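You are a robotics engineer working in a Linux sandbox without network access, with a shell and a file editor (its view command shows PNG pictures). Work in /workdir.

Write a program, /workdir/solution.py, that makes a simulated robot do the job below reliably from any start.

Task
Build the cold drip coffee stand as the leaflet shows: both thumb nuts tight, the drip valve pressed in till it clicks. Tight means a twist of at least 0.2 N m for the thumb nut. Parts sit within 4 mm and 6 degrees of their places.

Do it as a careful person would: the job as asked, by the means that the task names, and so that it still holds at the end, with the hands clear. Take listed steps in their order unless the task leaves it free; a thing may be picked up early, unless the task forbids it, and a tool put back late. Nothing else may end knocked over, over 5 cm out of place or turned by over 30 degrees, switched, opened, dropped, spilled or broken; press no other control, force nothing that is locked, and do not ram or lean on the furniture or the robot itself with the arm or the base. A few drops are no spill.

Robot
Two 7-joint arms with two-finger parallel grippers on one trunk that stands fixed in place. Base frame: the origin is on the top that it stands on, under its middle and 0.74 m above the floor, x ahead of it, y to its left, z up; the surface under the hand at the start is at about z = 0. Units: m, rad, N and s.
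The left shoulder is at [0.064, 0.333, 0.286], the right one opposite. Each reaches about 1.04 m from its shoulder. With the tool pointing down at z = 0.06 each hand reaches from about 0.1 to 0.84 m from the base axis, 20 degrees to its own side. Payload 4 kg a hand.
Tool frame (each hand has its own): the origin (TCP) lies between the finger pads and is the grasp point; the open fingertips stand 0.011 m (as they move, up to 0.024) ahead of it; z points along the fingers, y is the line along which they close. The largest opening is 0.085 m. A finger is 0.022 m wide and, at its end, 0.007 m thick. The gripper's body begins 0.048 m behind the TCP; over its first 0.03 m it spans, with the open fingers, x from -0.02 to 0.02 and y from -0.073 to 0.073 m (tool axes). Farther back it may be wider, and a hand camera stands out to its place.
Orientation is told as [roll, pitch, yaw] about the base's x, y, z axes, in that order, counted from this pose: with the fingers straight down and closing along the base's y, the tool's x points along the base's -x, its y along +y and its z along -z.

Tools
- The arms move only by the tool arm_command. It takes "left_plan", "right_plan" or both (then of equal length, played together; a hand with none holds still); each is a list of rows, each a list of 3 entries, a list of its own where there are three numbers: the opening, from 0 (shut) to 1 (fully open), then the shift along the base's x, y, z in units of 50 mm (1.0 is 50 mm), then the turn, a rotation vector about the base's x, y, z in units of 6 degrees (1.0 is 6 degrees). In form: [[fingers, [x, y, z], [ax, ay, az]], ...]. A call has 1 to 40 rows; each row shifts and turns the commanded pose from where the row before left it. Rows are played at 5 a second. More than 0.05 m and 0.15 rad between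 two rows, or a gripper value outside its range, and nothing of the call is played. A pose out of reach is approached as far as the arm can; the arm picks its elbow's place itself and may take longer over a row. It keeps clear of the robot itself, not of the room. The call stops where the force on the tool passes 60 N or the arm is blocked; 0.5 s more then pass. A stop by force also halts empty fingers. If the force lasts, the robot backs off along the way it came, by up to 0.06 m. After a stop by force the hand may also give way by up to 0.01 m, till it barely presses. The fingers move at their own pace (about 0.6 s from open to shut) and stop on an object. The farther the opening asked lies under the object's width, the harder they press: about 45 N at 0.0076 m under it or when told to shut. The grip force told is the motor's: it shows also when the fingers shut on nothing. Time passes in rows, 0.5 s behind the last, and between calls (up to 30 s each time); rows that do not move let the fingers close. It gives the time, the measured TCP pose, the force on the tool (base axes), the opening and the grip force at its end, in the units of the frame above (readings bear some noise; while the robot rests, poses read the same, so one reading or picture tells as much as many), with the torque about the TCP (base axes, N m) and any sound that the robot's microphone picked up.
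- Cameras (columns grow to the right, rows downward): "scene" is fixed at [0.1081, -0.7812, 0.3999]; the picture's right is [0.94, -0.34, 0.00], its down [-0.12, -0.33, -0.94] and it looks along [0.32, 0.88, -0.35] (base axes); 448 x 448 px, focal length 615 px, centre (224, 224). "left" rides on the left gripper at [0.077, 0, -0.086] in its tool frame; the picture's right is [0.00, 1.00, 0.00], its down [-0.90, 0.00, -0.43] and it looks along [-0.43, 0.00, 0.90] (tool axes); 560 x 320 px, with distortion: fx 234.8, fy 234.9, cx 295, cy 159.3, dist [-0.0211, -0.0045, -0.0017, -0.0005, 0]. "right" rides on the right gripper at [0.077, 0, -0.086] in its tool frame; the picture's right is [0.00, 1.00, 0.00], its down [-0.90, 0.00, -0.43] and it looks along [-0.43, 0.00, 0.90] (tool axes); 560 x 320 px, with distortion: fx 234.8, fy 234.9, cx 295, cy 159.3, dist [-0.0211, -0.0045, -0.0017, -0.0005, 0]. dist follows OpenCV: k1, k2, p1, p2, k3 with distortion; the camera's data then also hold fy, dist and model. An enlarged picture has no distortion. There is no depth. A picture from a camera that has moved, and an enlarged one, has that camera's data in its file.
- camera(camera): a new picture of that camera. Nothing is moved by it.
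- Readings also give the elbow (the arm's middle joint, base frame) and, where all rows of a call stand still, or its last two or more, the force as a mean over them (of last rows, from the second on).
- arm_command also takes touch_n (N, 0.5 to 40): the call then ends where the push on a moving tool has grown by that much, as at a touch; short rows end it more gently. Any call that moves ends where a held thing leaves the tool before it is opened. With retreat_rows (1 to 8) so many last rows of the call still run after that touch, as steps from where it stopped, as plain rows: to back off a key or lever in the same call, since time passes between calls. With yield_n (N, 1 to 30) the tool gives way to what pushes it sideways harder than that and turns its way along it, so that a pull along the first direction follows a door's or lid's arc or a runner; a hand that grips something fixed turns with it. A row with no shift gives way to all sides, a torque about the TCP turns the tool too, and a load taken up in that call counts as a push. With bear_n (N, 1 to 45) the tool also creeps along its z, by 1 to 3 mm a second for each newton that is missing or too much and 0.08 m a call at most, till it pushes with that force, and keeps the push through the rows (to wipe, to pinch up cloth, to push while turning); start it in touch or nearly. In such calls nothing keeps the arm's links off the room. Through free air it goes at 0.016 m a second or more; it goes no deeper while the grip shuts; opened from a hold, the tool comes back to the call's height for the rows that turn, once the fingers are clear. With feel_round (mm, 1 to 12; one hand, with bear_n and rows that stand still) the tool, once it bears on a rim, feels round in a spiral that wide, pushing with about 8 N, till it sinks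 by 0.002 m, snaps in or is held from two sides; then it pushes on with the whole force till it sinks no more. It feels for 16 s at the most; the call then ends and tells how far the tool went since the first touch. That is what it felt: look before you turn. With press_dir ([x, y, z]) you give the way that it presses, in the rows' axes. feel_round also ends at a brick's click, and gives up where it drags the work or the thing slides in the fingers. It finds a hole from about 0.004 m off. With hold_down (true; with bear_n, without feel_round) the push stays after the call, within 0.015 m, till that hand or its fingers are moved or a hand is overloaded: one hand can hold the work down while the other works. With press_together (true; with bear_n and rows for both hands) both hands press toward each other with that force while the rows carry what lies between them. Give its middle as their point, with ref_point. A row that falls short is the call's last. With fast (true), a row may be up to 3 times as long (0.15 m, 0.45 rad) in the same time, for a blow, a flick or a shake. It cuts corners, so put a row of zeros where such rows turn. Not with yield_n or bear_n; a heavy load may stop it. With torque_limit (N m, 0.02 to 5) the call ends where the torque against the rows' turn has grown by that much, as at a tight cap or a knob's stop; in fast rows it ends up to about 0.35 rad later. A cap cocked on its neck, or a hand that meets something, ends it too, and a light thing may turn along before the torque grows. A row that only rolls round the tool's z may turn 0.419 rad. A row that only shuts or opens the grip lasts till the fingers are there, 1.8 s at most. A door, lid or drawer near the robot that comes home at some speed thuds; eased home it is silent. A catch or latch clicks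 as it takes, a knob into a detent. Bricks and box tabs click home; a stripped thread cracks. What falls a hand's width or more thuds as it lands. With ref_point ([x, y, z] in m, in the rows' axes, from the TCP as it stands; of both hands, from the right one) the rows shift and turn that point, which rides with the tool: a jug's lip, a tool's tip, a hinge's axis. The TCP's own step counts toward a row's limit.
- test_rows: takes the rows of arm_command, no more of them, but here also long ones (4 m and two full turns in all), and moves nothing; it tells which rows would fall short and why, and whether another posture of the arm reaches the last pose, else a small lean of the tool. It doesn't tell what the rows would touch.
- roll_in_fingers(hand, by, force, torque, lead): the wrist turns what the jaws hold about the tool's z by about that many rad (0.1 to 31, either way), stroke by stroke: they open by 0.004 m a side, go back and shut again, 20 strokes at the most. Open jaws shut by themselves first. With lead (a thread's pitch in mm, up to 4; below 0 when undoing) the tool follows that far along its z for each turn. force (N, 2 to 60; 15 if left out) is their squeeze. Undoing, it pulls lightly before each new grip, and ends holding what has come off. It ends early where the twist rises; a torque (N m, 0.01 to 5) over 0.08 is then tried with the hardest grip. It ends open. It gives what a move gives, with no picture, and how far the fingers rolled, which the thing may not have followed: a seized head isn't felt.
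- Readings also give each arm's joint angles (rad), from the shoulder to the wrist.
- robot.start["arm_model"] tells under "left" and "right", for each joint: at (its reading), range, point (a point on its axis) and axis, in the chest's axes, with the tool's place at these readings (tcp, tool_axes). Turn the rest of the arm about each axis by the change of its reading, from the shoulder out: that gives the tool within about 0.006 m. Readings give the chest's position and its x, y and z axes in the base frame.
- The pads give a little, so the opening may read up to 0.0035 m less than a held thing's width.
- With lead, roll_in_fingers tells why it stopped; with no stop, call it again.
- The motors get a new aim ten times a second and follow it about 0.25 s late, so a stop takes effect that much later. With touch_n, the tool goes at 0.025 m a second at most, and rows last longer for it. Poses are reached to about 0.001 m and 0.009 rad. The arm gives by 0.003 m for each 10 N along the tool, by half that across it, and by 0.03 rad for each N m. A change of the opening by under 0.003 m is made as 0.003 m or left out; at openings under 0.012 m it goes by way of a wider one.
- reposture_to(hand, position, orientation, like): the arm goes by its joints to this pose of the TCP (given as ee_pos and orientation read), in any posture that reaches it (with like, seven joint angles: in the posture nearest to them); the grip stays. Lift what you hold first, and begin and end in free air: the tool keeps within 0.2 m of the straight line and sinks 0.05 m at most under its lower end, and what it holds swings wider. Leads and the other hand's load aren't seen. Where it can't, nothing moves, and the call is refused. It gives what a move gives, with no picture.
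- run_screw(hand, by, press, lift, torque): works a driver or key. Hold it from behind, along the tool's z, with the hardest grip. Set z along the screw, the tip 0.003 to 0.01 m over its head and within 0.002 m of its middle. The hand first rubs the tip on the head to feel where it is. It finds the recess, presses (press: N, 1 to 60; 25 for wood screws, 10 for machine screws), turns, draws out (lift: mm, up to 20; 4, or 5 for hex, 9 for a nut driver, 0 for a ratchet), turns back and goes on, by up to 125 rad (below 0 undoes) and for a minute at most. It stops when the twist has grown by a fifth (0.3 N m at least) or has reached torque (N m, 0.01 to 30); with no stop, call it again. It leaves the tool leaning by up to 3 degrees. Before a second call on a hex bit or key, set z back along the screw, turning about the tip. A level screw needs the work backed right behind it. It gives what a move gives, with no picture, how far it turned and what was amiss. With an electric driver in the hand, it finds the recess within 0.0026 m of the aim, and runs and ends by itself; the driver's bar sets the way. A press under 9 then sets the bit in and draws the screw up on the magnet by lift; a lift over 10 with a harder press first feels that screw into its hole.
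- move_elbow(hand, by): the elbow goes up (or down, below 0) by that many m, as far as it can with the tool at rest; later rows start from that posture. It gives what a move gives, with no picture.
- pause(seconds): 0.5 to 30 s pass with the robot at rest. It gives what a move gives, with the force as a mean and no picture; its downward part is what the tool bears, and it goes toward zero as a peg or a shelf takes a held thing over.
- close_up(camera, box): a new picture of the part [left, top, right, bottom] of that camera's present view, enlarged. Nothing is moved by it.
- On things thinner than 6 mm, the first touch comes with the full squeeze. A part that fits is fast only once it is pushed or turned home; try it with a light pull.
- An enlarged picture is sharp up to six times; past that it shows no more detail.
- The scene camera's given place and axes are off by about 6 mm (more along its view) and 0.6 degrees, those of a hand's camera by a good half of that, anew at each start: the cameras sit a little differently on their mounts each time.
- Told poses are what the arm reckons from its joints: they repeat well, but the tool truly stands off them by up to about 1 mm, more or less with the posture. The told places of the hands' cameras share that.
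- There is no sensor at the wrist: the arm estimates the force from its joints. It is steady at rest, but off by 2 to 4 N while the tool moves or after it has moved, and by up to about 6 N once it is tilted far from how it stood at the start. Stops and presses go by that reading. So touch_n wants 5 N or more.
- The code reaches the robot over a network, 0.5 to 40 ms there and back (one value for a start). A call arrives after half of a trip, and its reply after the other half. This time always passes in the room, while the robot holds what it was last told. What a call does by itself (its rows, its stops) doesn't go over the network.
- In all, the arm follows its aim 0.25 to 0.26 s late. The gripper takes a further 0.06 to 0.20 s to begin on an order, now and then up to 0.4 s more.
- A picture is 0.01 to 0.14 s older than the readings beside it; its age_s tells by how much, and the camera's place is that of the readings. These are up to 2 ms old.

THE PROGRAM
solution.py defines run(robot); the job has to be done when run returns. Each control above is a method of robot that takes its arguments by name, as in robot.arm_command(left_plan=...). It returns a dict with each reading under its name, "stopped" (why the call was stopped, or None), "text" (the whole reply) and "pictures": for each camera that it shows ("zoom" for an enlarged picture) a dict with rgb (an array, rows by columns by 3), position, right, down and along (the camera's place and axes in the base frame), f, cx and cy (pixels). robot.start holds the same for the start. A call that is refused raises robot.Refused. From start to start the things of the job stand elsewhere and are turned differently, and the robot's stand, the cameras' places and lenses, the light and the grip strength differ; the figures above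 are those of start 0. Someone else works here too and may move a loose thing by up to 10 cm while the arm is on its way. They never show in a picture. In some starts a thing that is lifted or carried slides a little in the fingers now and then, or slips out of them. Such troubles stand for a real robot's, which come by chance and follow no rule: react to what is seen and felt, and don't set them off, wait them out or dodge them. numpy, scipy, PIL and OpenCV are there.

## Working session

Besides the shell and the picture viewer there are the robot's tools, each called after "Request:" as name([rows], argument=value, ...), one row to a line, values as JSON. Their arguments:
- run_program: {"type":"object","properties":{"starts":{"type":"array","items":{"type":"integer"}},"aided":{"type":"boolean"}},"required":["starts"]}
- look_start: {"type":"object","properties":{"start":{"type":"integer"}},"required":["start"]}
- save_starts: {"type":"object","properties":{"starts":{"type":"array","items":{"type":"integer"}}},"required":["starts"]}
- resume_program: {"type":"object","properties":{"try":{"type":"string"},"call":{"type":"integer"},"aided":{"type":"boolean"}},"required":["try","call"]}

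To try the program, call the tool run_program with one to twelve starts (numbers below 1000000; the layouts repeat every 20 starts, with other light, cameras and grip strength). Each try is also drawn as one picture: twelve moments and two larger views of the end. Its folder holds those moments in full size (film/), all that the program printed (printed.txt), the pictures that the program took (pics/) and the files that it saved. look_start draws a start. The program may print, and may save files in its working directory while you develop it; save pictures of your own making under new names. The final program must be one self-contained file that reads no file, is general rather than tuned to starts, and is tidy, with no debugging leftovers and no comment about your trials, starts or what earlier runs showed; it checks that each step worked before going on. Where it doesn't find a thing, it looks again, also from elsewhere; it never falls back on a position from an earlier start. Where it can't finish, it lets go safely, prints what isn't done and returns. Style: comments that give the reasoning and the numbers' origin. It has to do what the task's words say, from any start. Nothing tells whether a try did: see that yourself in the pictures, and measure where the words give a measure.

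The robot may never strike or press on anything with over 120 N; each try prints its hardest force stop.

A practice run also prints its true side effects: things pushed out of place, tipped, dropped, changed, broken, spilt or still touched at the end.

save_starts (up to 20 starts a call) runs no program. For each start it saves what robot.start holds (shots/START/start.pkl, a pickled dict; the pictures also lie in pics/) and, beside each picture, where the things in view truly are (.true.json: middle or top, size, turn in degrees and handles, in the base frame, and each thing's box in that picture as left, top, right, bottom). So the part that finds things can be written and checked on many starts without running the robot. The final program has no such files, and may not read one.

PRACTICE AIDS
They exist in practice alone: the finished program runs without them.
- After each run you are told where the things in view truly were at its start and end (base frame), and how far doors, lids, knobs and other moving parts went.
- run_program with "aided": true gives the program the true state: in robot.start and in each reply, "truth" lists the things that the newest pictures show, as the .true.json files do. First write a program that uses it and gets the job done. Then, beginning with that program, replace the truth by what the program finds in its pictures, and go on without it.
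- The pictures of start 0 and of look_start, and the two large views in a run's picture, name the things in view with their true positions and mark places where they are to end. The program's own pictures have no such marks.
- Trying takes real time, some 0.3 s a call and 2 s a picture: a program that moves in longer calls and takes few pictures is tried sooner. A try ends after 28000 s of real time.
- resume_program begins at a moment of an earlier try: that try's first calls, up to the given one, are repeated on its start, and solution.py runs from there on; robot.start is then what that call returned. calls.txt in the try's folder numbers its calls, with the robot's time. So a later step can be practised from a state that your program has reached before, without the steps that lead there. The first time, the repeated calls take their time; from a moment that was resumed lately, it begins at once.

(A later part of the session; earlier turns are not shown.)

Request:
run_program(starts=[105,125,80,81,82,83,84,86,87,88,92,96], aided=true)

```text
start 105: the program ran to its end; ended at 1913 s after 795 calls; force stops 0; side effects: none; picture: runs/034_start105/film.png
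truly, at the start (base frame, m): stand base middle [0.317, 0.018, 0.132], turned -27.0 degrees; long sleeve middle [0.395, 0.315, 0.07], turned -88.0 degrees; short sleeve middle [0.398, 0.215, 0.053], turned -88.0 degrees; stand shelf middle [0.161, 0.312, 0.017], turned -98.0 degrees; long sleeve middle [0.396, 0.265, 0.07], turned -88.0 degrees; short sleeve middle [0.399, 0.166, 0.053], turned -88.0 degrees; stand shelf middle [0.25, 0.3, 0.017], turned -98.0 degrees; coffee jug middle [0.127, -0.015, 0.046], turned -104.0 degrees; grounds cup middle [0.215, -0.342, 0.034], turned 70.0 degrees; water tank middle [0.188, -0.155, 0.051], turned 169.0 degrees; steel filter middle [0.323, -0.28, 0.023], turned -143.0 degrees; cup lid middle [0.047, -0.214, 0.008], turned -171.0 degrees; tank lid middle [0.465, -0.346, 0.008], turned -36.0 degrees; thumb nut middle [0.497, 0.34, 0.007], turned -50.0 degrees; thumb nut middle [0.526, 0.398, 0.007], turned -7.0 degrees; drip valve middle [0.383, -0.149, 0.066], turned -101.0 degrees
truly, at the end (base frame, m): stand base middle [0.317, 0.018, 0.132], turned -27.0 degrees; long sleeve middle [0.255, 0.051, 0.082], turned -105.0 degrees; short sleeve middle [0.254, 0.05, 0.194], turned 55.0 degrees; stand shelf middle [0.317, 0.018, 0.147], turned 153.0 degrees; long sleeve middle [0.379, -0.014, 0.082], turned -165.0 degrees; short sleeve middle [0.379, -0.014, 0.194], turned 44.0 degrees; stand shelf middle [0.317, 0.018, 0.242], turned 153.0 degrees; water tank middle [0.317, 0.017, 0.281], turned -37.0 degrees; steel filter middle [0.317, 0.018, 0.178], turned -19.0 degrees; tank lid middle [0.316, 0.017, 0.332], turned 87.0 degrees; thumb nut middle [0.379, -0.013, 0.254], turned 48.0 degrees; thumb nut middle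 [0.255, 0.05, 0.254], turned 73.0 degrees; drip valve middle [0.317, 0.017, 0.296], turned 173.0 degrees
edge 0.700
0 1 2   RETRY shelf 121.67
  RETRY shelf 121.55
  RETRY shelf 121.46
3 4 5 6 7 8 9 10 11 12 13   SLID drip valve 5.68
  SLID drip valve 8.63
14

start 125: the program ran to its end; ended at 1876 s after 761 calls; force stops 0; side effects: none; picture: runs/034_start125/film.png
truly, at the start (base frame, m): stand base middle [0.317, 0.018, 0.132], turned -27.0 degrees; long sleeve middle [0.395, 0.315, 0.07], turned -88.0 degrees; short sleeve middle [0.398, 0.215, 0.053], turned -88.0 degrees; stand shelf middle [0.161, 0.312, 0.017], turned -98.0 degrees; long sleeve middle [0.396, 0.265, 0.07], turned -88.0 degrees; short sleeve middle [0.399, 0.166, 0.053], turned -88.0 degrees; stand shelf middle [0.25, 0.3, 0.017], turned -98.0 degrees; coffee jug middle [0.127, -0.015, 0.046], turned -104.0 degrees; grounds cup middle [0.215, -0.342, 0.034], turned 70.0 degrees; steel filter middle [0.323, -0.28, 0.023], turned -143.0 degrees; cup lid middle [0.047, -0.214, 0.008], turned -171.0 degrees; tank lid middle [0.465, -0.346, 0.008], turned -36.0 degrees; thumb nut middle [0.497, 0.34, 0.007], turned -50.0 degrees; thumb nut middle [0.526, 0.398, 0.007], turned -7.0 degrees; drip valve middle [0.383, -0.149, 0.066], turned -101.0 degrees; leaflet middle [0.563, -0.034, 0.133], turned -93.0 degrees
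truly, at the end (base frame, m): stand base middle [0.317, 0.018, 0.132], turned -27.0 degrees; long sleeve middle [0.255, 0.051, 0.082], turned -105.0 degrees; short sleeve middle [0.38, -0.014, 0.194], turned 44.0 degrees; stand shelf middle [0.318, 0.018, 0.147], turned 153.0 degrees; long sleeve middle [0.38, -0.014, 0.082], turned -166.0 degrees; short sleeve middle [0.255, 0.051, 0.194], turned 146.0 degrees; stand shelf middle [0.317, 0.019, 0.242], turned 153.0 degrees; coffee jug middle [0.318, 0.019, 0.062], turned -20.0 degrees; grounds cup middle [0.318, 0.018, 0.17], turned 173.0 degrees; water tank middle [0.316, 0.018, 0.281], turned -38.0 degrees; steel filter middle [0.319, 0.017, 0.178], turned -18.0 degrees; cup lid middle [0.318, 0.017, 0.204], turned -98.0 degrees; tank lid middle [0.316, 0.018, 0.332], turned 87.0 degrees; thumb nut middle [0.255, 0.05, 0.254], turned 50.0 degrees; thumb nut middle [0.379, -0.014, 0.254], turned 71.0 degrees; drip valve middle [0.316, 0.018, 0.296], turned 173.0 degrees
edge 0.705
0 1 2 3 4 5 6 7 8 9 10 11 12 13   SLID drip valve 6.56
  SLID drip valve 9.28
14

start 80: the program ran to its end; ended at 1956 s after 805 calls; force stops 0; side effects: none; picture: runs/034_start80/film.png
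truly, at the start (base frame, m): stand base middle [0.176, 0.121, 0.132], turned -128.0 degrees; long sleeve middle [0.587, 0.453, 0.07], turned -90.0 degrees; short sleeve middle [0.586, 0.353, 0.053], turned -90.0 degrees; stand shelf middle [0.395, 0.323, 0.017], turned -70.0 degrees; long sleeve middle [0.586, 0.403, 0.07], turned -90.0 degrees; short sleeve middle [0.586, 0.303, 0.053], turned -90.0 degrees; stand shelf middle [0.48, 0.353, 0.017], turned -70.0 degrees; coffee jug middle [0.462, 0.129, 0.046], turned 176.0 degrees; grounds cup middle [0.384, -0.002, 0.034], turned 121.0 degrees; water tank middle [0.445, -0.126, 0.051], turned 133.0 degrees; steel filter middle [0.345, 0.188, 0.023], turned 168.0 degrees; cup lid middle [0.465, -0.277, 0.008], turned 30.0 degrees; tank lid middle [0.294, -0.246, 0.008], turned -179.0 degrees; thumb nut middle [0.291, 0.389, 0.007], turned 1.0 degrees; thumb nut middle [0.33, 0.615, 0.007], turned 122.0 degrees; drip valve middle [0.488, -0.019, 0.066], turned -90.0 degrees
truly, at the end (base frame, m): stand base middle [0.175, 0.121, 0.132], turned -128.0 degrees; long sleeve middle [0.133, 0.066, 0.082], turned 173.0 degrees; short sleeve middle [0.218, 0.177, 0.194], turned -149.0 degrees; stand shelf middle [0.175, 0.121, 0.242], turned -128.0 degrees; long sleeve middle [0.219, 0.176, 0.082], turned -28.0 degrees; short sleeve middle [0.133, 0.065, 0.194], turned -168.0 degrees; stand shelf middle [0.175, 0.12, 0.147], turned -128.0 degrees; coffee jug middle [0.175, 0.121, 0.062], turned -52.0 degrees; grounds cup middle [0.176, 0.121, 0.17], turned -127.0 degrees; water tank middle [0.175, 0.12, 0.281], turned 175.0 degrees; steel filter middle [0.176, 0.121, 0.178], turned -170.0 degrees; cup lid middle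 [0.176, 0.12, 0.204], turned 162.0 degrees; tank lid middle [0.175, 0.12, 0.332], turned -127.0 degrees; thumb nut middle [0.132, 0.065, 0.254], turned 118.0 degrees; thumb nut middle [0.218, 0.176, 0.254], turned 150.0 degrees; drip valve middle [0.175, 0.12, 0.296], turned 62.0 degrees
edge 0.802
0 1 2 3 4 5 6 7 8 9 10 11 12 13 14

start 81: the program ran to its end; ended at 1971 s after 838 calls; force stops 0; side effects: none; picture: runs/034_start81/film.png
truly, at the start (base frame, m): stand base middle [0.291, 0.04, 0.132], turned -2.0 degrees; long sleeve middle [0.49, 0.242, 0.07], turned -89.0 degrees; short sleeve middle [0.491, 0.142, 0.053], turned -89.0 degrees; stand shelf middle [0.308, 0.258, 0.017], turned -84.0 degrees; long sleeve middle [0.491, 0.192, 0.07], turned -89.0 degrees; short sleeve middle [0.492, 0.092, 0.053], turned -89.0 degrees; stand shelf middle [0.397, 0.268, 0.017], turned -84.0 degrees; coffee jug middle [0.31, -0.281, 0.046], turned -155.0 degrees; grounds cup middle [0.391, -0.083, 0.034], turned 45.0 degrees; water tank middle [0.163, -0.19, 0.051], turned -48.0 degrees; steel filter middle [0.506, -0.022, 0.023], turned -2.0 degrees; cup lid middle [0.515, -0.403, 0.008], turned -91.0 degrees; tank lid middle [0.429, -0.384, 0.008], turned 173.0 degrees; thumb nut middle [0.169, 0.179, 0.007], turned 63.0 degrees; thumb nut middle [0.624, 0.302, 0.007], turned 91.0 degrees; drip valve middle [0.513, -0.114, 0.066], turned -105.0 degrees
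truly, at the end (base frame, m): stand base middle [0.29, 0.04, 0.132], turned -2.0 degrees; long sleeve middle [0.36, 0.038, 0.082], turned -100.0 degrees; short sleeve middle [0.22, 0.043, 0.194], turned -130.0 degrees; stand shelf middle [0.29, 0.04, 0.242], turned -2.0 degrees; long sleeve middle [0.22, 0.043, 0.082], turned -131.0 degrees; short sleeve middle [0.36, 0.038, 0.194], turned 98.0 degrees; stand shelf middle [0.291, 0.041, 0.147], turned -2.0 degrees; coffee jug middle [0.29, 0.04, 0.062], turned -37.0 degrees; grounds cup middle [0.291, 0.042, 0.17], turned 38.0 degrees; water tank middle [0.29, 0.039, 0.281], turned -49.0 degrees; steel filter middle [0.291, 0.042, 0.178], turned -95.0 degrees; cup lid middle [0.291, 0.041, 0.204], turned -135.0 degrees; tank lid middle [0.291, 0.039, 0.332], turned 157.0 degrees; thumb nut middle [0.36, 0.038, 0.254], turned 37.0 degrees; thumb nut middle [0.22, 0.043, 0.254], turned 13.0 degrees; drip valve middle [0.29, 0.039, 0.296], turned 163.0 degrees
edge 0.797
0 1 2 3 4 5 Looking again, since the cup lid is not where it was.
Looking again, since the cup lid has slipped in the fingers.
6 7 8 9 10 11 12 13   SLID drip valve 3.68
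  SLID drip valve 3.08
14

start 82: the program ran to its end; ended at 1812 s after 750 calls; force stops 0; side effects: none; picture: runs/034_start82/film.png
truly, at the start (base frame, m): stand base middle [0.321, -0.059, 0.132], turned -173.0 degrees; long sleeve middle [0.455, 0.357, 0.07], turned -83.0 degrees; short sleeve middle [0.466, 0.258, 0.053], turned -83.0 degrees; stand shelf middle [0.163, 0.209, 0.017], turned -99.0 degrees; long sleeve middle [0.46, 0.307, 0.07], turned -83.0 degrees; short sleeve middle [0.472, 0.208, 0.053], turned -83.0 degrees; stand shelf middle [0.252, 0.195, 0.017], turned -99.0 degrees; coffee jug middle [0.128, -0.109, 0.046], turned -111.0 degrees; grounds cup middle [0.239, -0.349, 0.034], turned 146.0 degrees; water tank middle [0.384, -0.192, 0.051], turned -21.0 degrees; steel filter middle [0.409, 0.064, 0.023], turned 10.0 degrees; cup lid middle [0.347, -0.402, 0.008], turned 154.0 degrees; tank lid middle [0.176, -0.468, 0.008], turned -9.0 degrees; thumb nut middle [0.206, 0.046, 0.007], turned -66.0 degrees; thumb nut middle [0.564, 0.345, 0.007], turned 109.0 degrees; drip valve middle [0.362, -0.288, 0.066], turned -83.0 degrees
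truly, at the end (base frame, m): stand base middle [0.322, -0.059, 0.132], turned -173.0 degrees; long sleeve middle [0.392, -0.05, 0.082], turned -106.0 degrees; short sleeve middle [0.392, -0.05, 0.194], turned -96.0 degrees; stand shelf middle [0.322, -0.058, 0.147], turned -173.0 degrees; long sleeve middle [0.252, -0.066, 0.082], turned 59.0 degrees; short sleeve middle [0.252, -0.066, 0.194], turned -116.0 degrees; stand shelf middle [0.322, -0.058, 0.242], turned -173.0 degrees; coffee jug middle [0.322, -0.058, 0.062], turned 136.0 degrees; grounds cup middle [0.322, -0.058, 0.17], turned -107.0 degrees; water tank middle [0.322, -0.059, 0.281], turned -74.0 degrees; steel filter middle [0.324, -0.058, 0.178], turned 17.0 degrees; cup lid middle [0.323, -0.058, 0.204], turned -49.0 degrees; tank lid middle [0.322, -0.059, 0.332], turned -41.0 degrees; thumb nut middle [0.252, -0.067, 0.254], turned -83.0 degrees; thumb nut middle [0.391, -0.05, 0.254], turned 53.0 degrees; drip valve middle [0.322, -0.059, 0.296], turned 104.0 degrees
edge 0.755
0 1 2 3 4 5   SLID cup lid 3.40
6 7 8 9 10 11 12 13   SLID drip valve 2.91
14

start 83: the program ran to its end; ended at 1945 s after 810 calls; force stops 0; side effects: none; picture: runs/034_start83/film.png
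truly, at the start (base frame, m): stand base middle [0.199, -0.014, 0.132], turned -174.0 degrees; long sleeve middle [0.439, 0.443, 0.07], turned -76.0 degrees; short sleeve middle [0.463, 0.346, 0.053], turned -76.0 degrees; stand shelf middle [0.238, 0.394, 0.017], turned -67.0 degrees; long sleeve middle [0.451, 0.395, 0.07], turned -76.0 degrees; short sleeve middle [0.475, 0.298, 0.053], turned -76.0 degrees; stand shelf middle [0.321, 0.43, 0.017], turned -67.0 degrees; coffee jug middle [0.318, 0.106, 0.046], turned 54.0 degrees; grounds cup middle [0.28, 0.201, 0.034], turned -85.0 degrees; water tank middle [0.582, -0.146, 0.051], turned 30.0 degrees; cup lid middle [0.355, -0.293, 0.008], turned 51.0 degrees; tank lid middle [0.434, 0.014, 0.008], turned -176.0 degrees; thumb nut middle [0.158, 0.523, 0.007], turned -97.0 degrees; thumb nut middle [0.455, 0.21, 0.007], turned -69.0 degrees; drip valve middle [0.43, -0.125, 0.066], turned -85.0 degrees; peg holder middle [0.457, 0.37, 0.015], turned -76.0 degrees
truly, at the end (base frame, m): stand base middle [0.2, -0.011, 0.132], turned -173.0 degrees; long sleeve middle [0.27, -0.002, 0.082], turned -129.0 degrees; short sleeve middle [0.131, -0.019, 0.194], turned -138.0 degrees; stand shelf middle [0.201, -0.01, 0.242], turned 7.0 degrees; long sleeve middle [0.131, -0.019, 0.082], turned 42.0 degrees; short sleeve middle [0.27, -0.002, 0.194], turned 72.0 degrees; stand shelf middle [0.2, -0.01, 0.147], turned 7.0 degrees; coffee jug middle [0.2, -0.012, 0.062], turned 86.0 degrees; grounds cup middle [0.201, -0.009, 0.17], turned -77.0 degrees; water tank middle [0.2, -0.01, 0.281], turned -153.0 degrees; cup lid middle [0.201, -0.009, 0.204], turned 28.0 degrees; tank lid middle [0.2, -0.009, 0.332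], turned -169.0 degrees; thumb nut middle [0.131, -0.019, 0.254], turned 84.0 degrees; thumb nut middle [0.27, -0.002, 0.254], turned -97.0 degrees; drip valve middle [0.2, -0.01, 0.296], turned 173.0 degrees; yellow lid middle [0.3, -0.728, 0.02], turned -90.0 degrees
edge 0.752
0 1 Looking again, since the jug is not where it was.
2 3 4 5 6 7 8 9 10 11 12 13   SLID drip valve 3.85
14

start 84: the program ran to its end; ended at 1752 s after 748 calls; force stops 0; side effects: none; picture: runs/034_start84/film.png
truly, at the start (base frame, m): stand base middle [0.303, 0.05, 0.132], turned 128.0 degrees; long sleeve middle [0.501, 0.295, 0.07], turned -82.0 degrees; short sleeve middle [0.516, 0.196, 0.053], turned -82.0 degrees; stand shelf middle [0.2, 0.274, 0.017], turned -88.0 degrees; long sleeve middle [0.508, 0.245, 0.07], turned -82.0 degrees; short sleeve middle [0.523, 0.146, 0.053], turned -82.0 degrees; stand shelf middle [0.29, 0.277, 0.017], turned -88.0 degrees; coffee jug middle [0.446, -0.214, 0.046], turned -177.0 degrees; grounds cup middle [0.588, -0.418, 0.034], turned -112.0 degrees; water tank middle [0.509, -0.089, 0.051], turned 88.0 degrees; steel filter middle [0.503, 0.024, 0.023], turned 47.0 degrees; cup lid middle [0.247, -0.284, 0.008], turned -118.0 degrees; tank lid middle [0.441, -0.35, 0.008], turned 135.0 degrees; thumb nut middle [0.573, 0.498, 0.007], turned 93.0 degrees; thumb nut middle [0.622, 0.291, 0.007], turned -69.0 degrees; drip valve middle [0.529, -0.175, 0.066], turned -94.0 degrees
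truly, at the end (base frame, m): stand base middle [0.303, 0.05, 0.132], turned 128.0 degrees; long sleeve middle [0.261, 0.106, 0.082], turned -123.0 degrees; short sleeve middle [0.26, 0.105, 0.194], turned 47.0 degrees; stand shelf middle [0.304, 0.05, 0.147], turned -52.0 degrees; long sleeve middle [0.346, -0.006, 0.082], turned -134.0 degrees; short sleeve middle [0.346, -0.006, 0.194], turned 37.0 degrees; stand shelf middle [0.303, 0.05, 0.242], turned 128.0 degrees; coffee jug middle [0.304, 0.051, 0.062], turned -149.0 degrees; grounds cup middle [0.305, 0.05, 0.17], turned -25.0 degrees; water tank middle [0.303, 0.05, 0.281], turned 136.0 degrees; steel filter middle [0.305, 0.051, 0.178], turned 83.0 degrees; cup lid middle [0.305, 0.05, 0.204], turned 11.0 degrees; tank lid middle [0.303, 0.049, 0.332], turned -117.0 degrees; thumb nut middle [0.26, 0.105, 0.254], turned 138.0 degrees; thumb nut middle [0.346, -0.005, 0.254], turned -13.0 degrees; drip valve middle [0.303, 0.05, 0.296], turned -175.0 degrees
edge 0.802
0 1 2 3 4 5 6 7 8 9 10 11 12 13   SLID drip valve 6.06
  SLID drip valve 9.65
14

start 86: the program ran to its end; ended at 1824 s after 738 calls; force stops 0; side effects: none; picture: runs/034_start86/film.png
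truly, at the start (base frame, m): stand base middle [0.19, 0.083, 0.132], turned -73.0 degrees; long sleeve middle [0.495, 0.423, 0.07], turned -103.0 degrees; short sleeve middle [0.473, 0.325, 0.053], turned -103.0 degrees; stand shelf middle [0.254, 0.363, 0.017], turned -94.0 degrees; long sleeve middle [0.484, 0.374, 0.07], turned -103.0 degrees; short sleeve middle [0.462, 0.276, 0.053], turned -103.0 degrees; stand shelf middle [0.344, 0.357, 0.017], turned -94.0 degrees; coffee jug middle [0.417, 0.057, 0.046], turned 94.0 degrees; grounds cup middle [0.239, -0.145, 0.034], turned -80.0 degrees; water tank middle [0.335, -0.209, 0.051], turned -157.0 degrees; steel filter middle [0.469, 0.195, 0.023], turned -130.0 degrees; cup lid middle [0.193, -0.301, 0.008], turned 91.0 degrees; tank lid middle [0.498, -0.302, 0.008], turned -89.0 degrees; thumb nut middle [0.15, 0.23, 0.007], turned -48.0 degrees; thumb nut middle [0.493, 0.535, 0.007], turned 134.0 degrees; drip valve middle [0.429, -0.11, 0.066], turned -119.0 degrees
truly, at the end (base frame, m): stand base middle [0.19, 0.083, 0.132], turned -74.0 degrees; long sleeve middle [0.209, 0.016, 0.082], turned 13.0 degrees; short sleeve middle [0.21, 0.016, 0.194], turned 23.0 degrees; stand shelf middle [0.19, 0.084, 0.242], turned -74.0 degrees; long sleeve middle [0.17, 0.151, 0.082], turned -46.0 degrees; short sleeve middle [0.17, 0.15, 0.194], turned 15.0 degrees; stand shelf middle [0.19, 0.083, 0.147], turned 107.0 degrees; coffee jug middle [0.189, 0.082, 0.062], turned -116.0 degrees; grounds cup middle [0.19, 0.083, 0.17], turned 26.0 degrees; water tank middle [0.189, 0.084, 0.281], turned -50.0 degrees; steel filter middle [0.191, 0.083, 0.178], turned -52.0 degrees; cup lid middle [0.191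, 0.083, 0.204], turned -64.0 degrees; tank lid middle [0.189, 0.083, 0.332], turned -29.0 degrees; thumb nut middle [0.21, 0.016, 0.254], turned 153.0 degrees; thumb nut middle [0.17, 0.15, 0.254], turned 157.0 degrees; drip valve middle [0.189, 0.084, 0.296], turned 148.0 degrees
edge 0.752
0 1 2 3 4 5 6 7 8 9 10 11 12 13   SLID drip valve 5.43
  SLID drip valve 9.18
14

start 87: the program ran to its end; ended at 1969 s after 830 calls; force stops 0; side effects: none; picture: runs/034_start87/film.png
truly, at the start (base frame, m): stand base middle [0.305, 0.194, 0.132], turned -177.0 degrees; long sleeve middle [0.526, 0.421, 0.07], turned -58.0 degrees; short sleeve middle [0.579, 0.336, 0.053], turned -58.0 degrees; stand shelf middle [0.35, 0.388, 0.017], turned -89.0 degrees; long sleeve middle [0.553, 0.378, 0.07], turned -58.0 degrees; short sleeve middle [0.606, 0.294, 0.053], turned -58.0 degrees; stand shelf middle [0.44, 0.39, 0.017], turned -89.0 degrees; coffee jug middle [0.469, 0.105, 0.046], turned -60.0 degrees; grounds cup middle [0.472, -0.256, 0.034], turned 62.0 degrees; water tank middle [0.465, -0.16, 0.051], turned -101.0 degrees; steel filter middle [0.294, 0.043, 0.023], turned 16.0 degrees; cup lid middle [0.205, -0.081, 0.008], turned 110.0 degrees; tank lid middle [0.21, -0.259, 0.008], turned 38.0 degrees; thumb nut middle [0.511, 0.51, 0.007], turned -39.0 degrees; drip valve middle [0.439, -0.071, 0.066], turned -108.0 degrees; peg holder middle [0.566, 0.357, 0.015], turned -58.0 degrees
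truly, at the end (base frame, m): stand base middle [0.305, 0.195, 0.132], turned -177.0 degrees; long sleeve middle [0.375, 0.199, 0.082], turned 68.0 degrees; short sleeve middle [0.375, 0.198, 0.194], turned 66.0 degrees; stand shelf middle [0.305, 0.195, 0.242], turned -177.0 degrees; long sleeve middle [0.234, 0.191, 0.082], turned -75.0 degrees; short sleeve middle [0.235, 0.191, 0.194], turned 66.0 degrees; stand shelf middle [0.305, 0.195, 0.147], turned -177.0 degrees; coffee jug middle [0.305, 0.196, 0.062], turned -17.0 degrees; grounds cup middle [0.306, 0.195, 0.17], turned 15.0 degrees; water tank middle [0.306, 0.195, 0.281], turned -128.0 degrees; cup lid middle [0.306, 0.195, 0.204], turned 103.0 degrees; tank lid middle [0.306, 0.195, 0.332], turned 51.0 degrees; thumb nut middle [0.375, 0.198, 0.254], turned -105.0 degrees; drip valve middle [0.306, 0.195, 0.296], turned 166.0 degrees; yellow lid middle [0.35, -0.728, 0.02], turned -90.0 degrees; red lid middle [0.346, -0.813, 0.02], turned -90.0 degrees
edge 0.805
0 1 2 3 4   SLID filter 4.14
5 Looking whether it has fallen into its place, since the cup lid has slipped in the fingers.
Looking again, since the cup lid does not show in its place.
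6 7 8 9 10 11 12 13   SLID drip valve 4.50
14

start 88: the program ran to its end; ended at 1826 s after 774 calls; force stops 0; side effects: none; picture: runs/034_start88/film.png
truly, at the start (base frame, m): stand base middle [0.394, 0.036, 0.132], turned 175.0 degrees; long sleeve middle [0.515, 0.381, 0.07], turned -97.0 degrees; short sleeve middle [0.502, 0.282, 0.053], turned -97.0 degrees; stand shelf middle [0.244, 0.287, 0.017], turned -125.0 degrees; long sleeve middle [0.509, 0.331, 0.07], turned -97.0 degrees; short sleeve middle [0.496, 0.232, 0.053], turned -97.0 degrees; stand shelf middle [0.318, 0.235, 0.017], turned -125.0 degrees; coffee jug middle [0.327, -0.094, 0.046], turned 138.0 degrees; grounds cup middle [0.331, -0.22, 0.034], turned 166.0 degrees; water tank middle [0.519, -0.244, 0.051], turned -34.0 degrees; steel filter middle [0.42, -0.149, 0.023], turned 90.0 degrees; cup lid middle [0.154, -0.192, 0.008], turned 147.0 degrees; tank lid middle [0.367, -0.407, 0.008], turned -171.0 degrees; thumb nut middle [0.409, 0.365, 0.007], turned 112.0 degrees; thumb nut middle [0.296, 0.46, 0.007], turned 110.0 degrees; drip valve middle [0.512, -0.119, 0.066], turned -103.0 degrees
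truly, at the end (base frame, m): stand base middle [0.395, 0.037, 0.132], turned 174.0 degrees; long sleeve middle [0.464, 0.029, 0.082], turned -164.0 degrees; short sleeve middle [0.325, 0.044, 0.194], turned 16.0 degrees; stand shelf middle [0.395, 0.037, 0.242], turned 174.0 degrees; long sleeve middle [0.325, 0.044, 0.082], turned -154.0 degrees; short sleeve middle [0.464, 0.03, 0.194], turned -93.0 degrees; stand shelf middle [0.395, 0.037, 0.147], turned -6.0 degrees; coffee jug middle [0.395, 0.037, 0.062], turned -79.0 degrees; grounds cup middle [0.395, 0.038, 0.17], turned -19.0 degrees; water tank middle [0.395, 0.036, 0.281], turned 79.0 degrees; steel filter middle [0.395, 0.039, 0.178], turned -156.0 degrees; cup lid middle [0.395, 0.038, 0.204], turned -39.0 degrees; tank lid middle [0.394, 0.036, 0.332], turned 102.0 degrees; thumb nut middle [0.325, 0.044, 0.254], turned -128.0 degrees; thumb nut middle [0.464, 0.03, 0.254], turned 88.0 degrees; drip valve middle [0.395, 0.036, 0.296], turned -150.0 degrees
edge 0.800
0 1 2 3 4 5 6 7 8 9 10 11 12 13   SLID drip valve 3.99
14

start 92: the program ran to its end; ended at 1459 s after 628 calls; force stops 0; side effects: none; picture: runs/034_start92/film.png
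truly, at the start (base frame, m): stand base middle [0.287, 0.087, 0.132], turned 91.0 degrees; long sleeve middle [0.436, 0.362, 0.07], turned -87.0 degrees; short sleeve middle [0.442, 0.262, 0.053], turned -87.0 degrees; stand shelf middle [0.244, 0.409, 0.017], turned -87.0 degrees; long sleeve middle [0.439, 0.312, 0.07], turned -87.0 degrees; short sleeve middle [0.445, 0.212, 0.053], turned -87.0 degrees; stand shelf middle [0.334, 0.414, 0.017], turned -87.0 degrees; coffee jug middle [0.428, 0.062, 0.046], turned -107.0 degrees; grounds cup middle [0.176, -0.201, 0.034], turned -34.0 degrees; water tank middle [0.113, 0.077, 0.051], turned -76.0 degrees; steel filter middle [0.285, -0.214, 0.023], turned -90.0 degrees; cup lid middle [0.337, -0.099, 0.008], turned -160.0 degrees; tank lid middle [0.258, -0.301, 0.008], turned 175.0 degrees; thumb nut middle [0.214, 0.251, 0.007], turned 162.0 degrees; thumb nut middle [0.211, 0.646, 0.007], turned 178.0 degrees; drip valve middle [0.433, -0.03, 0.066], turned -56.0 degrees
truly, at the end (base frame, m): stand base middle [0.287, 0.087, 0.132], turned 91.0 degrees; long sleeve middle [0.287, 0.017, 0.082], turned -166.0 degrees; short sleeve middle [0.286, 0.157, 0.195], turned 64.0 degrees; stand shelf middle [0.244, 0.409, 0.017], turned -87.0 degrees; long sleeve middle [0.286, 0.158, 0.082], turned 64.0 degrees; short sleeve middle [0.397, 0.208, 0.009], turned -170.0 degrees; stand shelf middle [0.287, 0.086, 0.147], turned -90.0 degrees; coffee jug middle [0.287, 0.087, 0.062], turned 73.0 degrees; grounds cup middle [0.287, 0.086, 0.17], turned 57.0 degrees; water tank middle [0.113, 0.077, 0.051], turned -76.0 degrees; cup lid middle [0.287, 0.086, 0.205], turned 37.0 degrees; tank lid middle [0.258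, -0.301, 0.008], turned 175.0 degrees; thumb nut middle [0.214, 0.251, 0.007], turned 162.0 degrees; drip valve middle [0.433, -0.03, 0.066], turned -56.0 degrees; yellow lid middle [0.25, -0.728, 0.02], turned -90.0 degrees; treat dish middle [0.367, -0.823, 0.006], turned -90.0 degrees
edge 0.702
0 1 2 3 4 5 Looking again, since the cup lid is not where it was.
6 7 Looking whether it has fallen into its place, since the short sleeve has slipped in the fingers.
Looking again, since the short sleeve does not show in its place.
Looking again, since no hand finds room to fit the short sleeve.
Looking again, since no hand finds room to fit the short sleeve.
Looking again, since no hand finds room to fit the short sleeve.
Looking again, since no hand finds room to fit the short sleeve.
Looking again, since no hand finds room to fit the short sleeve.
Looking again, since no hand finds room to fit the short sleeve.
ENDED Trouble('no hand finds room to fit the short sleeve')

start 96: the program ran to its end; ended at 1830 s after 767 calls; force stops 0; side effects: none; picture: runs/034_start96/film.png
truly, at the start (base frame, m): stand base middle [0.329, -0.045, 0.132], turned 16.0 degrees; long sleeve middle [0.478, 0.273, 0.07], turned -83.0 degrees; short sleeve middle [0.49, 0.173, 0.053], turned -83.0 degrees; stand shelf middle [0.201, 0.184, 0.017], turned -69.0 degrees; long sleeve middle [0.484, 0.223, 0.07], turned -83.0 degrees; short sleeve middle [0.496, 0.124, 0.053], turned -83.0 degrees; stand shelf middle [0.285, 0.217, 0.017], turned -69.0 degrees; coffee jug middle [0.445, -0.408, 0.046], turned -74.0 degrees; grounds cup middle [0.316, -0.405, 0.034], turned 26.0 degrees; water tank middle [0.281, -0.275, 0.051], turned 111.0 degrees;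 steel filter middle [0.214, -0.193, 0.023], turned -178.0 degrees; cup lid middle [0.383, -0.534, 0.008], turned -165.0 degrees; tank lid middle [0.527, -0.272, 0.008], turned -177.0 degrees; thumb nut middle [0.393, 0.31, 0.007], turned -167.0 degrees; thumb nut middle [0.562, 0.248, 0.007], turned -43.0 degrees; drip valve middle [0.426, -0.239, 0.066], turned -127.0 degrees
truly, at the end (base frame, m): stand base middle [0.328, -0.044, 0.132], turned 16.0 degrees; long sleeve middle [0.396, -0.025, 0.082], turned -87.0 degrees; short sleeve middle [0.261, -0.063, 0.194], turned 25.0 degrees; stand shelf middle [0.329, -0.043, 0.147], turned -164.0 degrees; long sleeve middle [0.261, -0.063, 0.082], turned -113.0 degrees; short sleeve middle [0.396, -0.024, 0.194], turned 83.0 degrees; stand shelf middle [0.329, -0.043, 0.242], turned -164.0 degrees; coffee jug middle [0.329, -0.044, 0.062], turned -51.0 degrees; grounds cup middle [0.33, -0.043, 0.17], turned -149.0 degrees; water tank middle [0.33, -0.043, 0.281], turned 119.0 degrees; cup lid middle [0.33, -0.042, 0.204], turned -29.0 degrees; tank lid middle [0.33, -0.043, 0.332], turned -139.0 degrees; thumb nut middle [0.261, -0.063, 0.254], turned 161.0 degrees; thumb nut middle [0.396, -0.024, 0.254], turned -85.0 degrees; drip valve middle [0.33, -0.043, 0.296], turned 70.0 degrees
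edge 0.802
0 1 2   SLID shelf 7.46
3 4 5 6 7 8   SLID shelf 5.06
9 10 11 12 13 14
```

```bash
cd /workdir; ls; wc -l src/*; cat tmp/resume.txt; ls runs | tail -30; cat runs/034_start92/notes.txt | tail -60
```

```text
__pycache__
bak
build.sh
dv.py
final.sh
lib0.py
meas.py
mont.py
pics
runs
shots
solution.py
src
start0
tmp
    10 src/0_head.txt
   297 src/a_geometry.py
   169 src/b_parts.py
   440 src/c_vision.py
   235 src/d_motion.py
    83 src/dev.py
    34 src/dev_collect.py
    37 src/dev_drop.py
   134 src/e_plan.py
   256 src/f_task.py
   200 src/g_steps.py
   443 src/h_job.py
    14 src/z_run.py
  2352 total
None
032_start64
032_start65
032_start66
032_start67
032_start68
032_start77
033_start69
033_start70
033_start71
033_start72
033_start73
033_start74
033_start75
033_start76
033_start78
033_start79
033_start85
033_start97
034_start105
034_start125
034_start80
034_start81
034_start82
034_start83
034_start84
034_start86
034_start87
034_start88
034_start92
034_start96
   TEXT move_elbow right hand out of reach, approached as far as the arm can: row 1
     elbow [ 0.17  0.29  0.52  1.32 -0.25  1.64  2.23] [ 27.48 -39.88  -4.18] [-0.4  0.   0.2]
     repost [ 0.53  0.25 -0.    1.34 -0.12  1.62  2.1 ] [ 2.48 -4.88 -0.18] [-0.2  0.3 -0.3]
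  posture right [ 0.81  0.04  0.18  1.59 -0.09  1.63  2.56] [0.03 2.56] [ 7.89 -4.13 -0.53]
  follow 0.73 1749 [-0.08  0.12]
  there shelf 0.74 649
  there short sleeve 0.66 258
  there water tank 0.56 599
  there thumb nut 0.77 160
  there thumb nut 0.71 167
  there drip valve 0.59 255
  there tank lid 0.80 447
[600] trouble no hand finds room to fit the short sleeve
  posture right [-0.42  0.28 -0.48  1.26  0.13  1.64  0.69] [0.27 0.82] [24.27 21.66 -1.61]
   TEXT move_elbow right hand out of reach, approached as far as the arm can: row 1
     elbow [-0.42  0.28 -0.48  1.26  0.13  1.64  0.69] [24.27 21.66 -1.61] [ 0.1 -0.1  0.1]
     repost [-0.71  0.27 -0.07  1.25  0.02  1.63  0.8 ] [ 0.27 -1.24 -0.81] [-0.1 -0.4 -0.1]
  posture left [ 0.68 -0.19  0.    1.8   0.11  1.45 -0.9 ] [-0.2 -0.9] [-2.58  4.45  0.33]
  posture left [ 0.46  0.16 -0.2   1.46  0.16  1.48 -1.32] [ 0.15 -1.29] [-5.37 15.85  0.17]
  posture left [-0.1   0.24 -0.45  1.39  0.22  1.61 -2.12] [ 0.21 -2.02] [16.9  34.09 -2.4 ]
     repost [-0.44  0.21 -0.    1.4   0.13  1.59 -2.02] [2.   5.89 0.5 ] [ 0.   0.1 -0.2]
  posture left [-0.69 -0.04 -0.2   1.67  0.08  1.62 -2.47] [-0.05 -2.48] [ 3.07 -0.1  -0.22]
  posture left [ 0.42  0.27  0.48  1.26 -0.13  1.64 -0.69] [ 0.27 -0.82] [ 23.24 -22.59  -1.89]
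   TEXT move_elbow left hand out of reach, approached as far as the arm can: row 1
     elbow [ 0.42  0.27  0.48  1.26 -0.13  1.64 -0.69] [ 23.24 -22.59  -1.89] [ 0.  -0.2 -0.1]
     repost [ 0.72  0.27  0.04  1.25 -0.01  1.63 -0.8 ] [-1.86  1.31  0.41] [-0.1  0.  -0.1]
  posture right [-0.65 -0.25  0.07  1.84 -0.1   1.47  1.  ] [-0.25  1.04] [ 3.38  6.35 -0.51]
  posture right [-0.44  0.14  0.3   1.48 -0.18  1.5   1.44] [0.13 1.4 ] [ -2.8  -20.04  -1.15]
  posture right [ 0.16  0.3   0.52  1.32 -0.26  1.64  2.24] [0.26 2.1 ] [ 27.58 -40.88  -3.98]
   TEXT move_elbow right hand out of reach, approached as far as the arm can: row 1
     elbow [ 0.16  0.29  0.52  1.32 -0.26  1.64  2.24] [ 27.58 -40.88  -3.98] [ 0.5 -0.1  0. ]
     repost [ 0.53  0.26 -0.01  1.33 -0.12  1.63  2.1 ] [ 4.48 -3.98  0.02] [0.  0.3 0.2]
  posture right [ 0.82  0.03  0.18  1.6  -0.08  1.62  2.56] [0.03 2.56] [ 5.69 -5.23 -0.53]
  follow 0.72 1745 [-0.03  0.14]
  there shelf 0.75 652
  there short sleeve 0.63 258
  there water tank 0.57 597
  there thumb nut 0.75 161
  there thumb nut 0.74 166
  there drip valve 0.58 256
  there tank lid 0.77 440
[625] trouble no hand finds room to fit the short sleeve
Traceback (most recent call last):
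  File "solution.py", line 2252, in run
    b.do(STEPS[k]); print(k,end=' ')
    ~~~~^^^^^^^^^^
  File "solution.py", line 2157, in do
    part = self.persist(self.place, step)
  File "solution.py", line 2144, in persist
    return work(*args)
  File "solution.py", line 2064, in place
    move = self.next_move(step)
  File "solution.py", line 1730, in next_move
    raise Trouble(f"no hand finds room to fit the {step.kind.name}")
<run_path>.Trouble: no hand finds room to fit the short sleeve

  posture right [-0.42  0.28 -0.49  1.26  0.13  1.64  0.69] [0.27 0.82] [24.47 22.66 -1.91]
   TEXT move_elbow right hand out of reach, approached as far as the arm can: row 1
     elbow [-0.42  0.28 -0.49  1.26  0.13  1.64  0.69] [24.47 22.66 -1.91] [ 0.2 -0.2  0.3]
     repost [-0.73  0.27 -0.04  1.25  0.01  1.63  0.81] [-1.83 -2.44  0.19] [ 0.1 -0.4  0. ]
```

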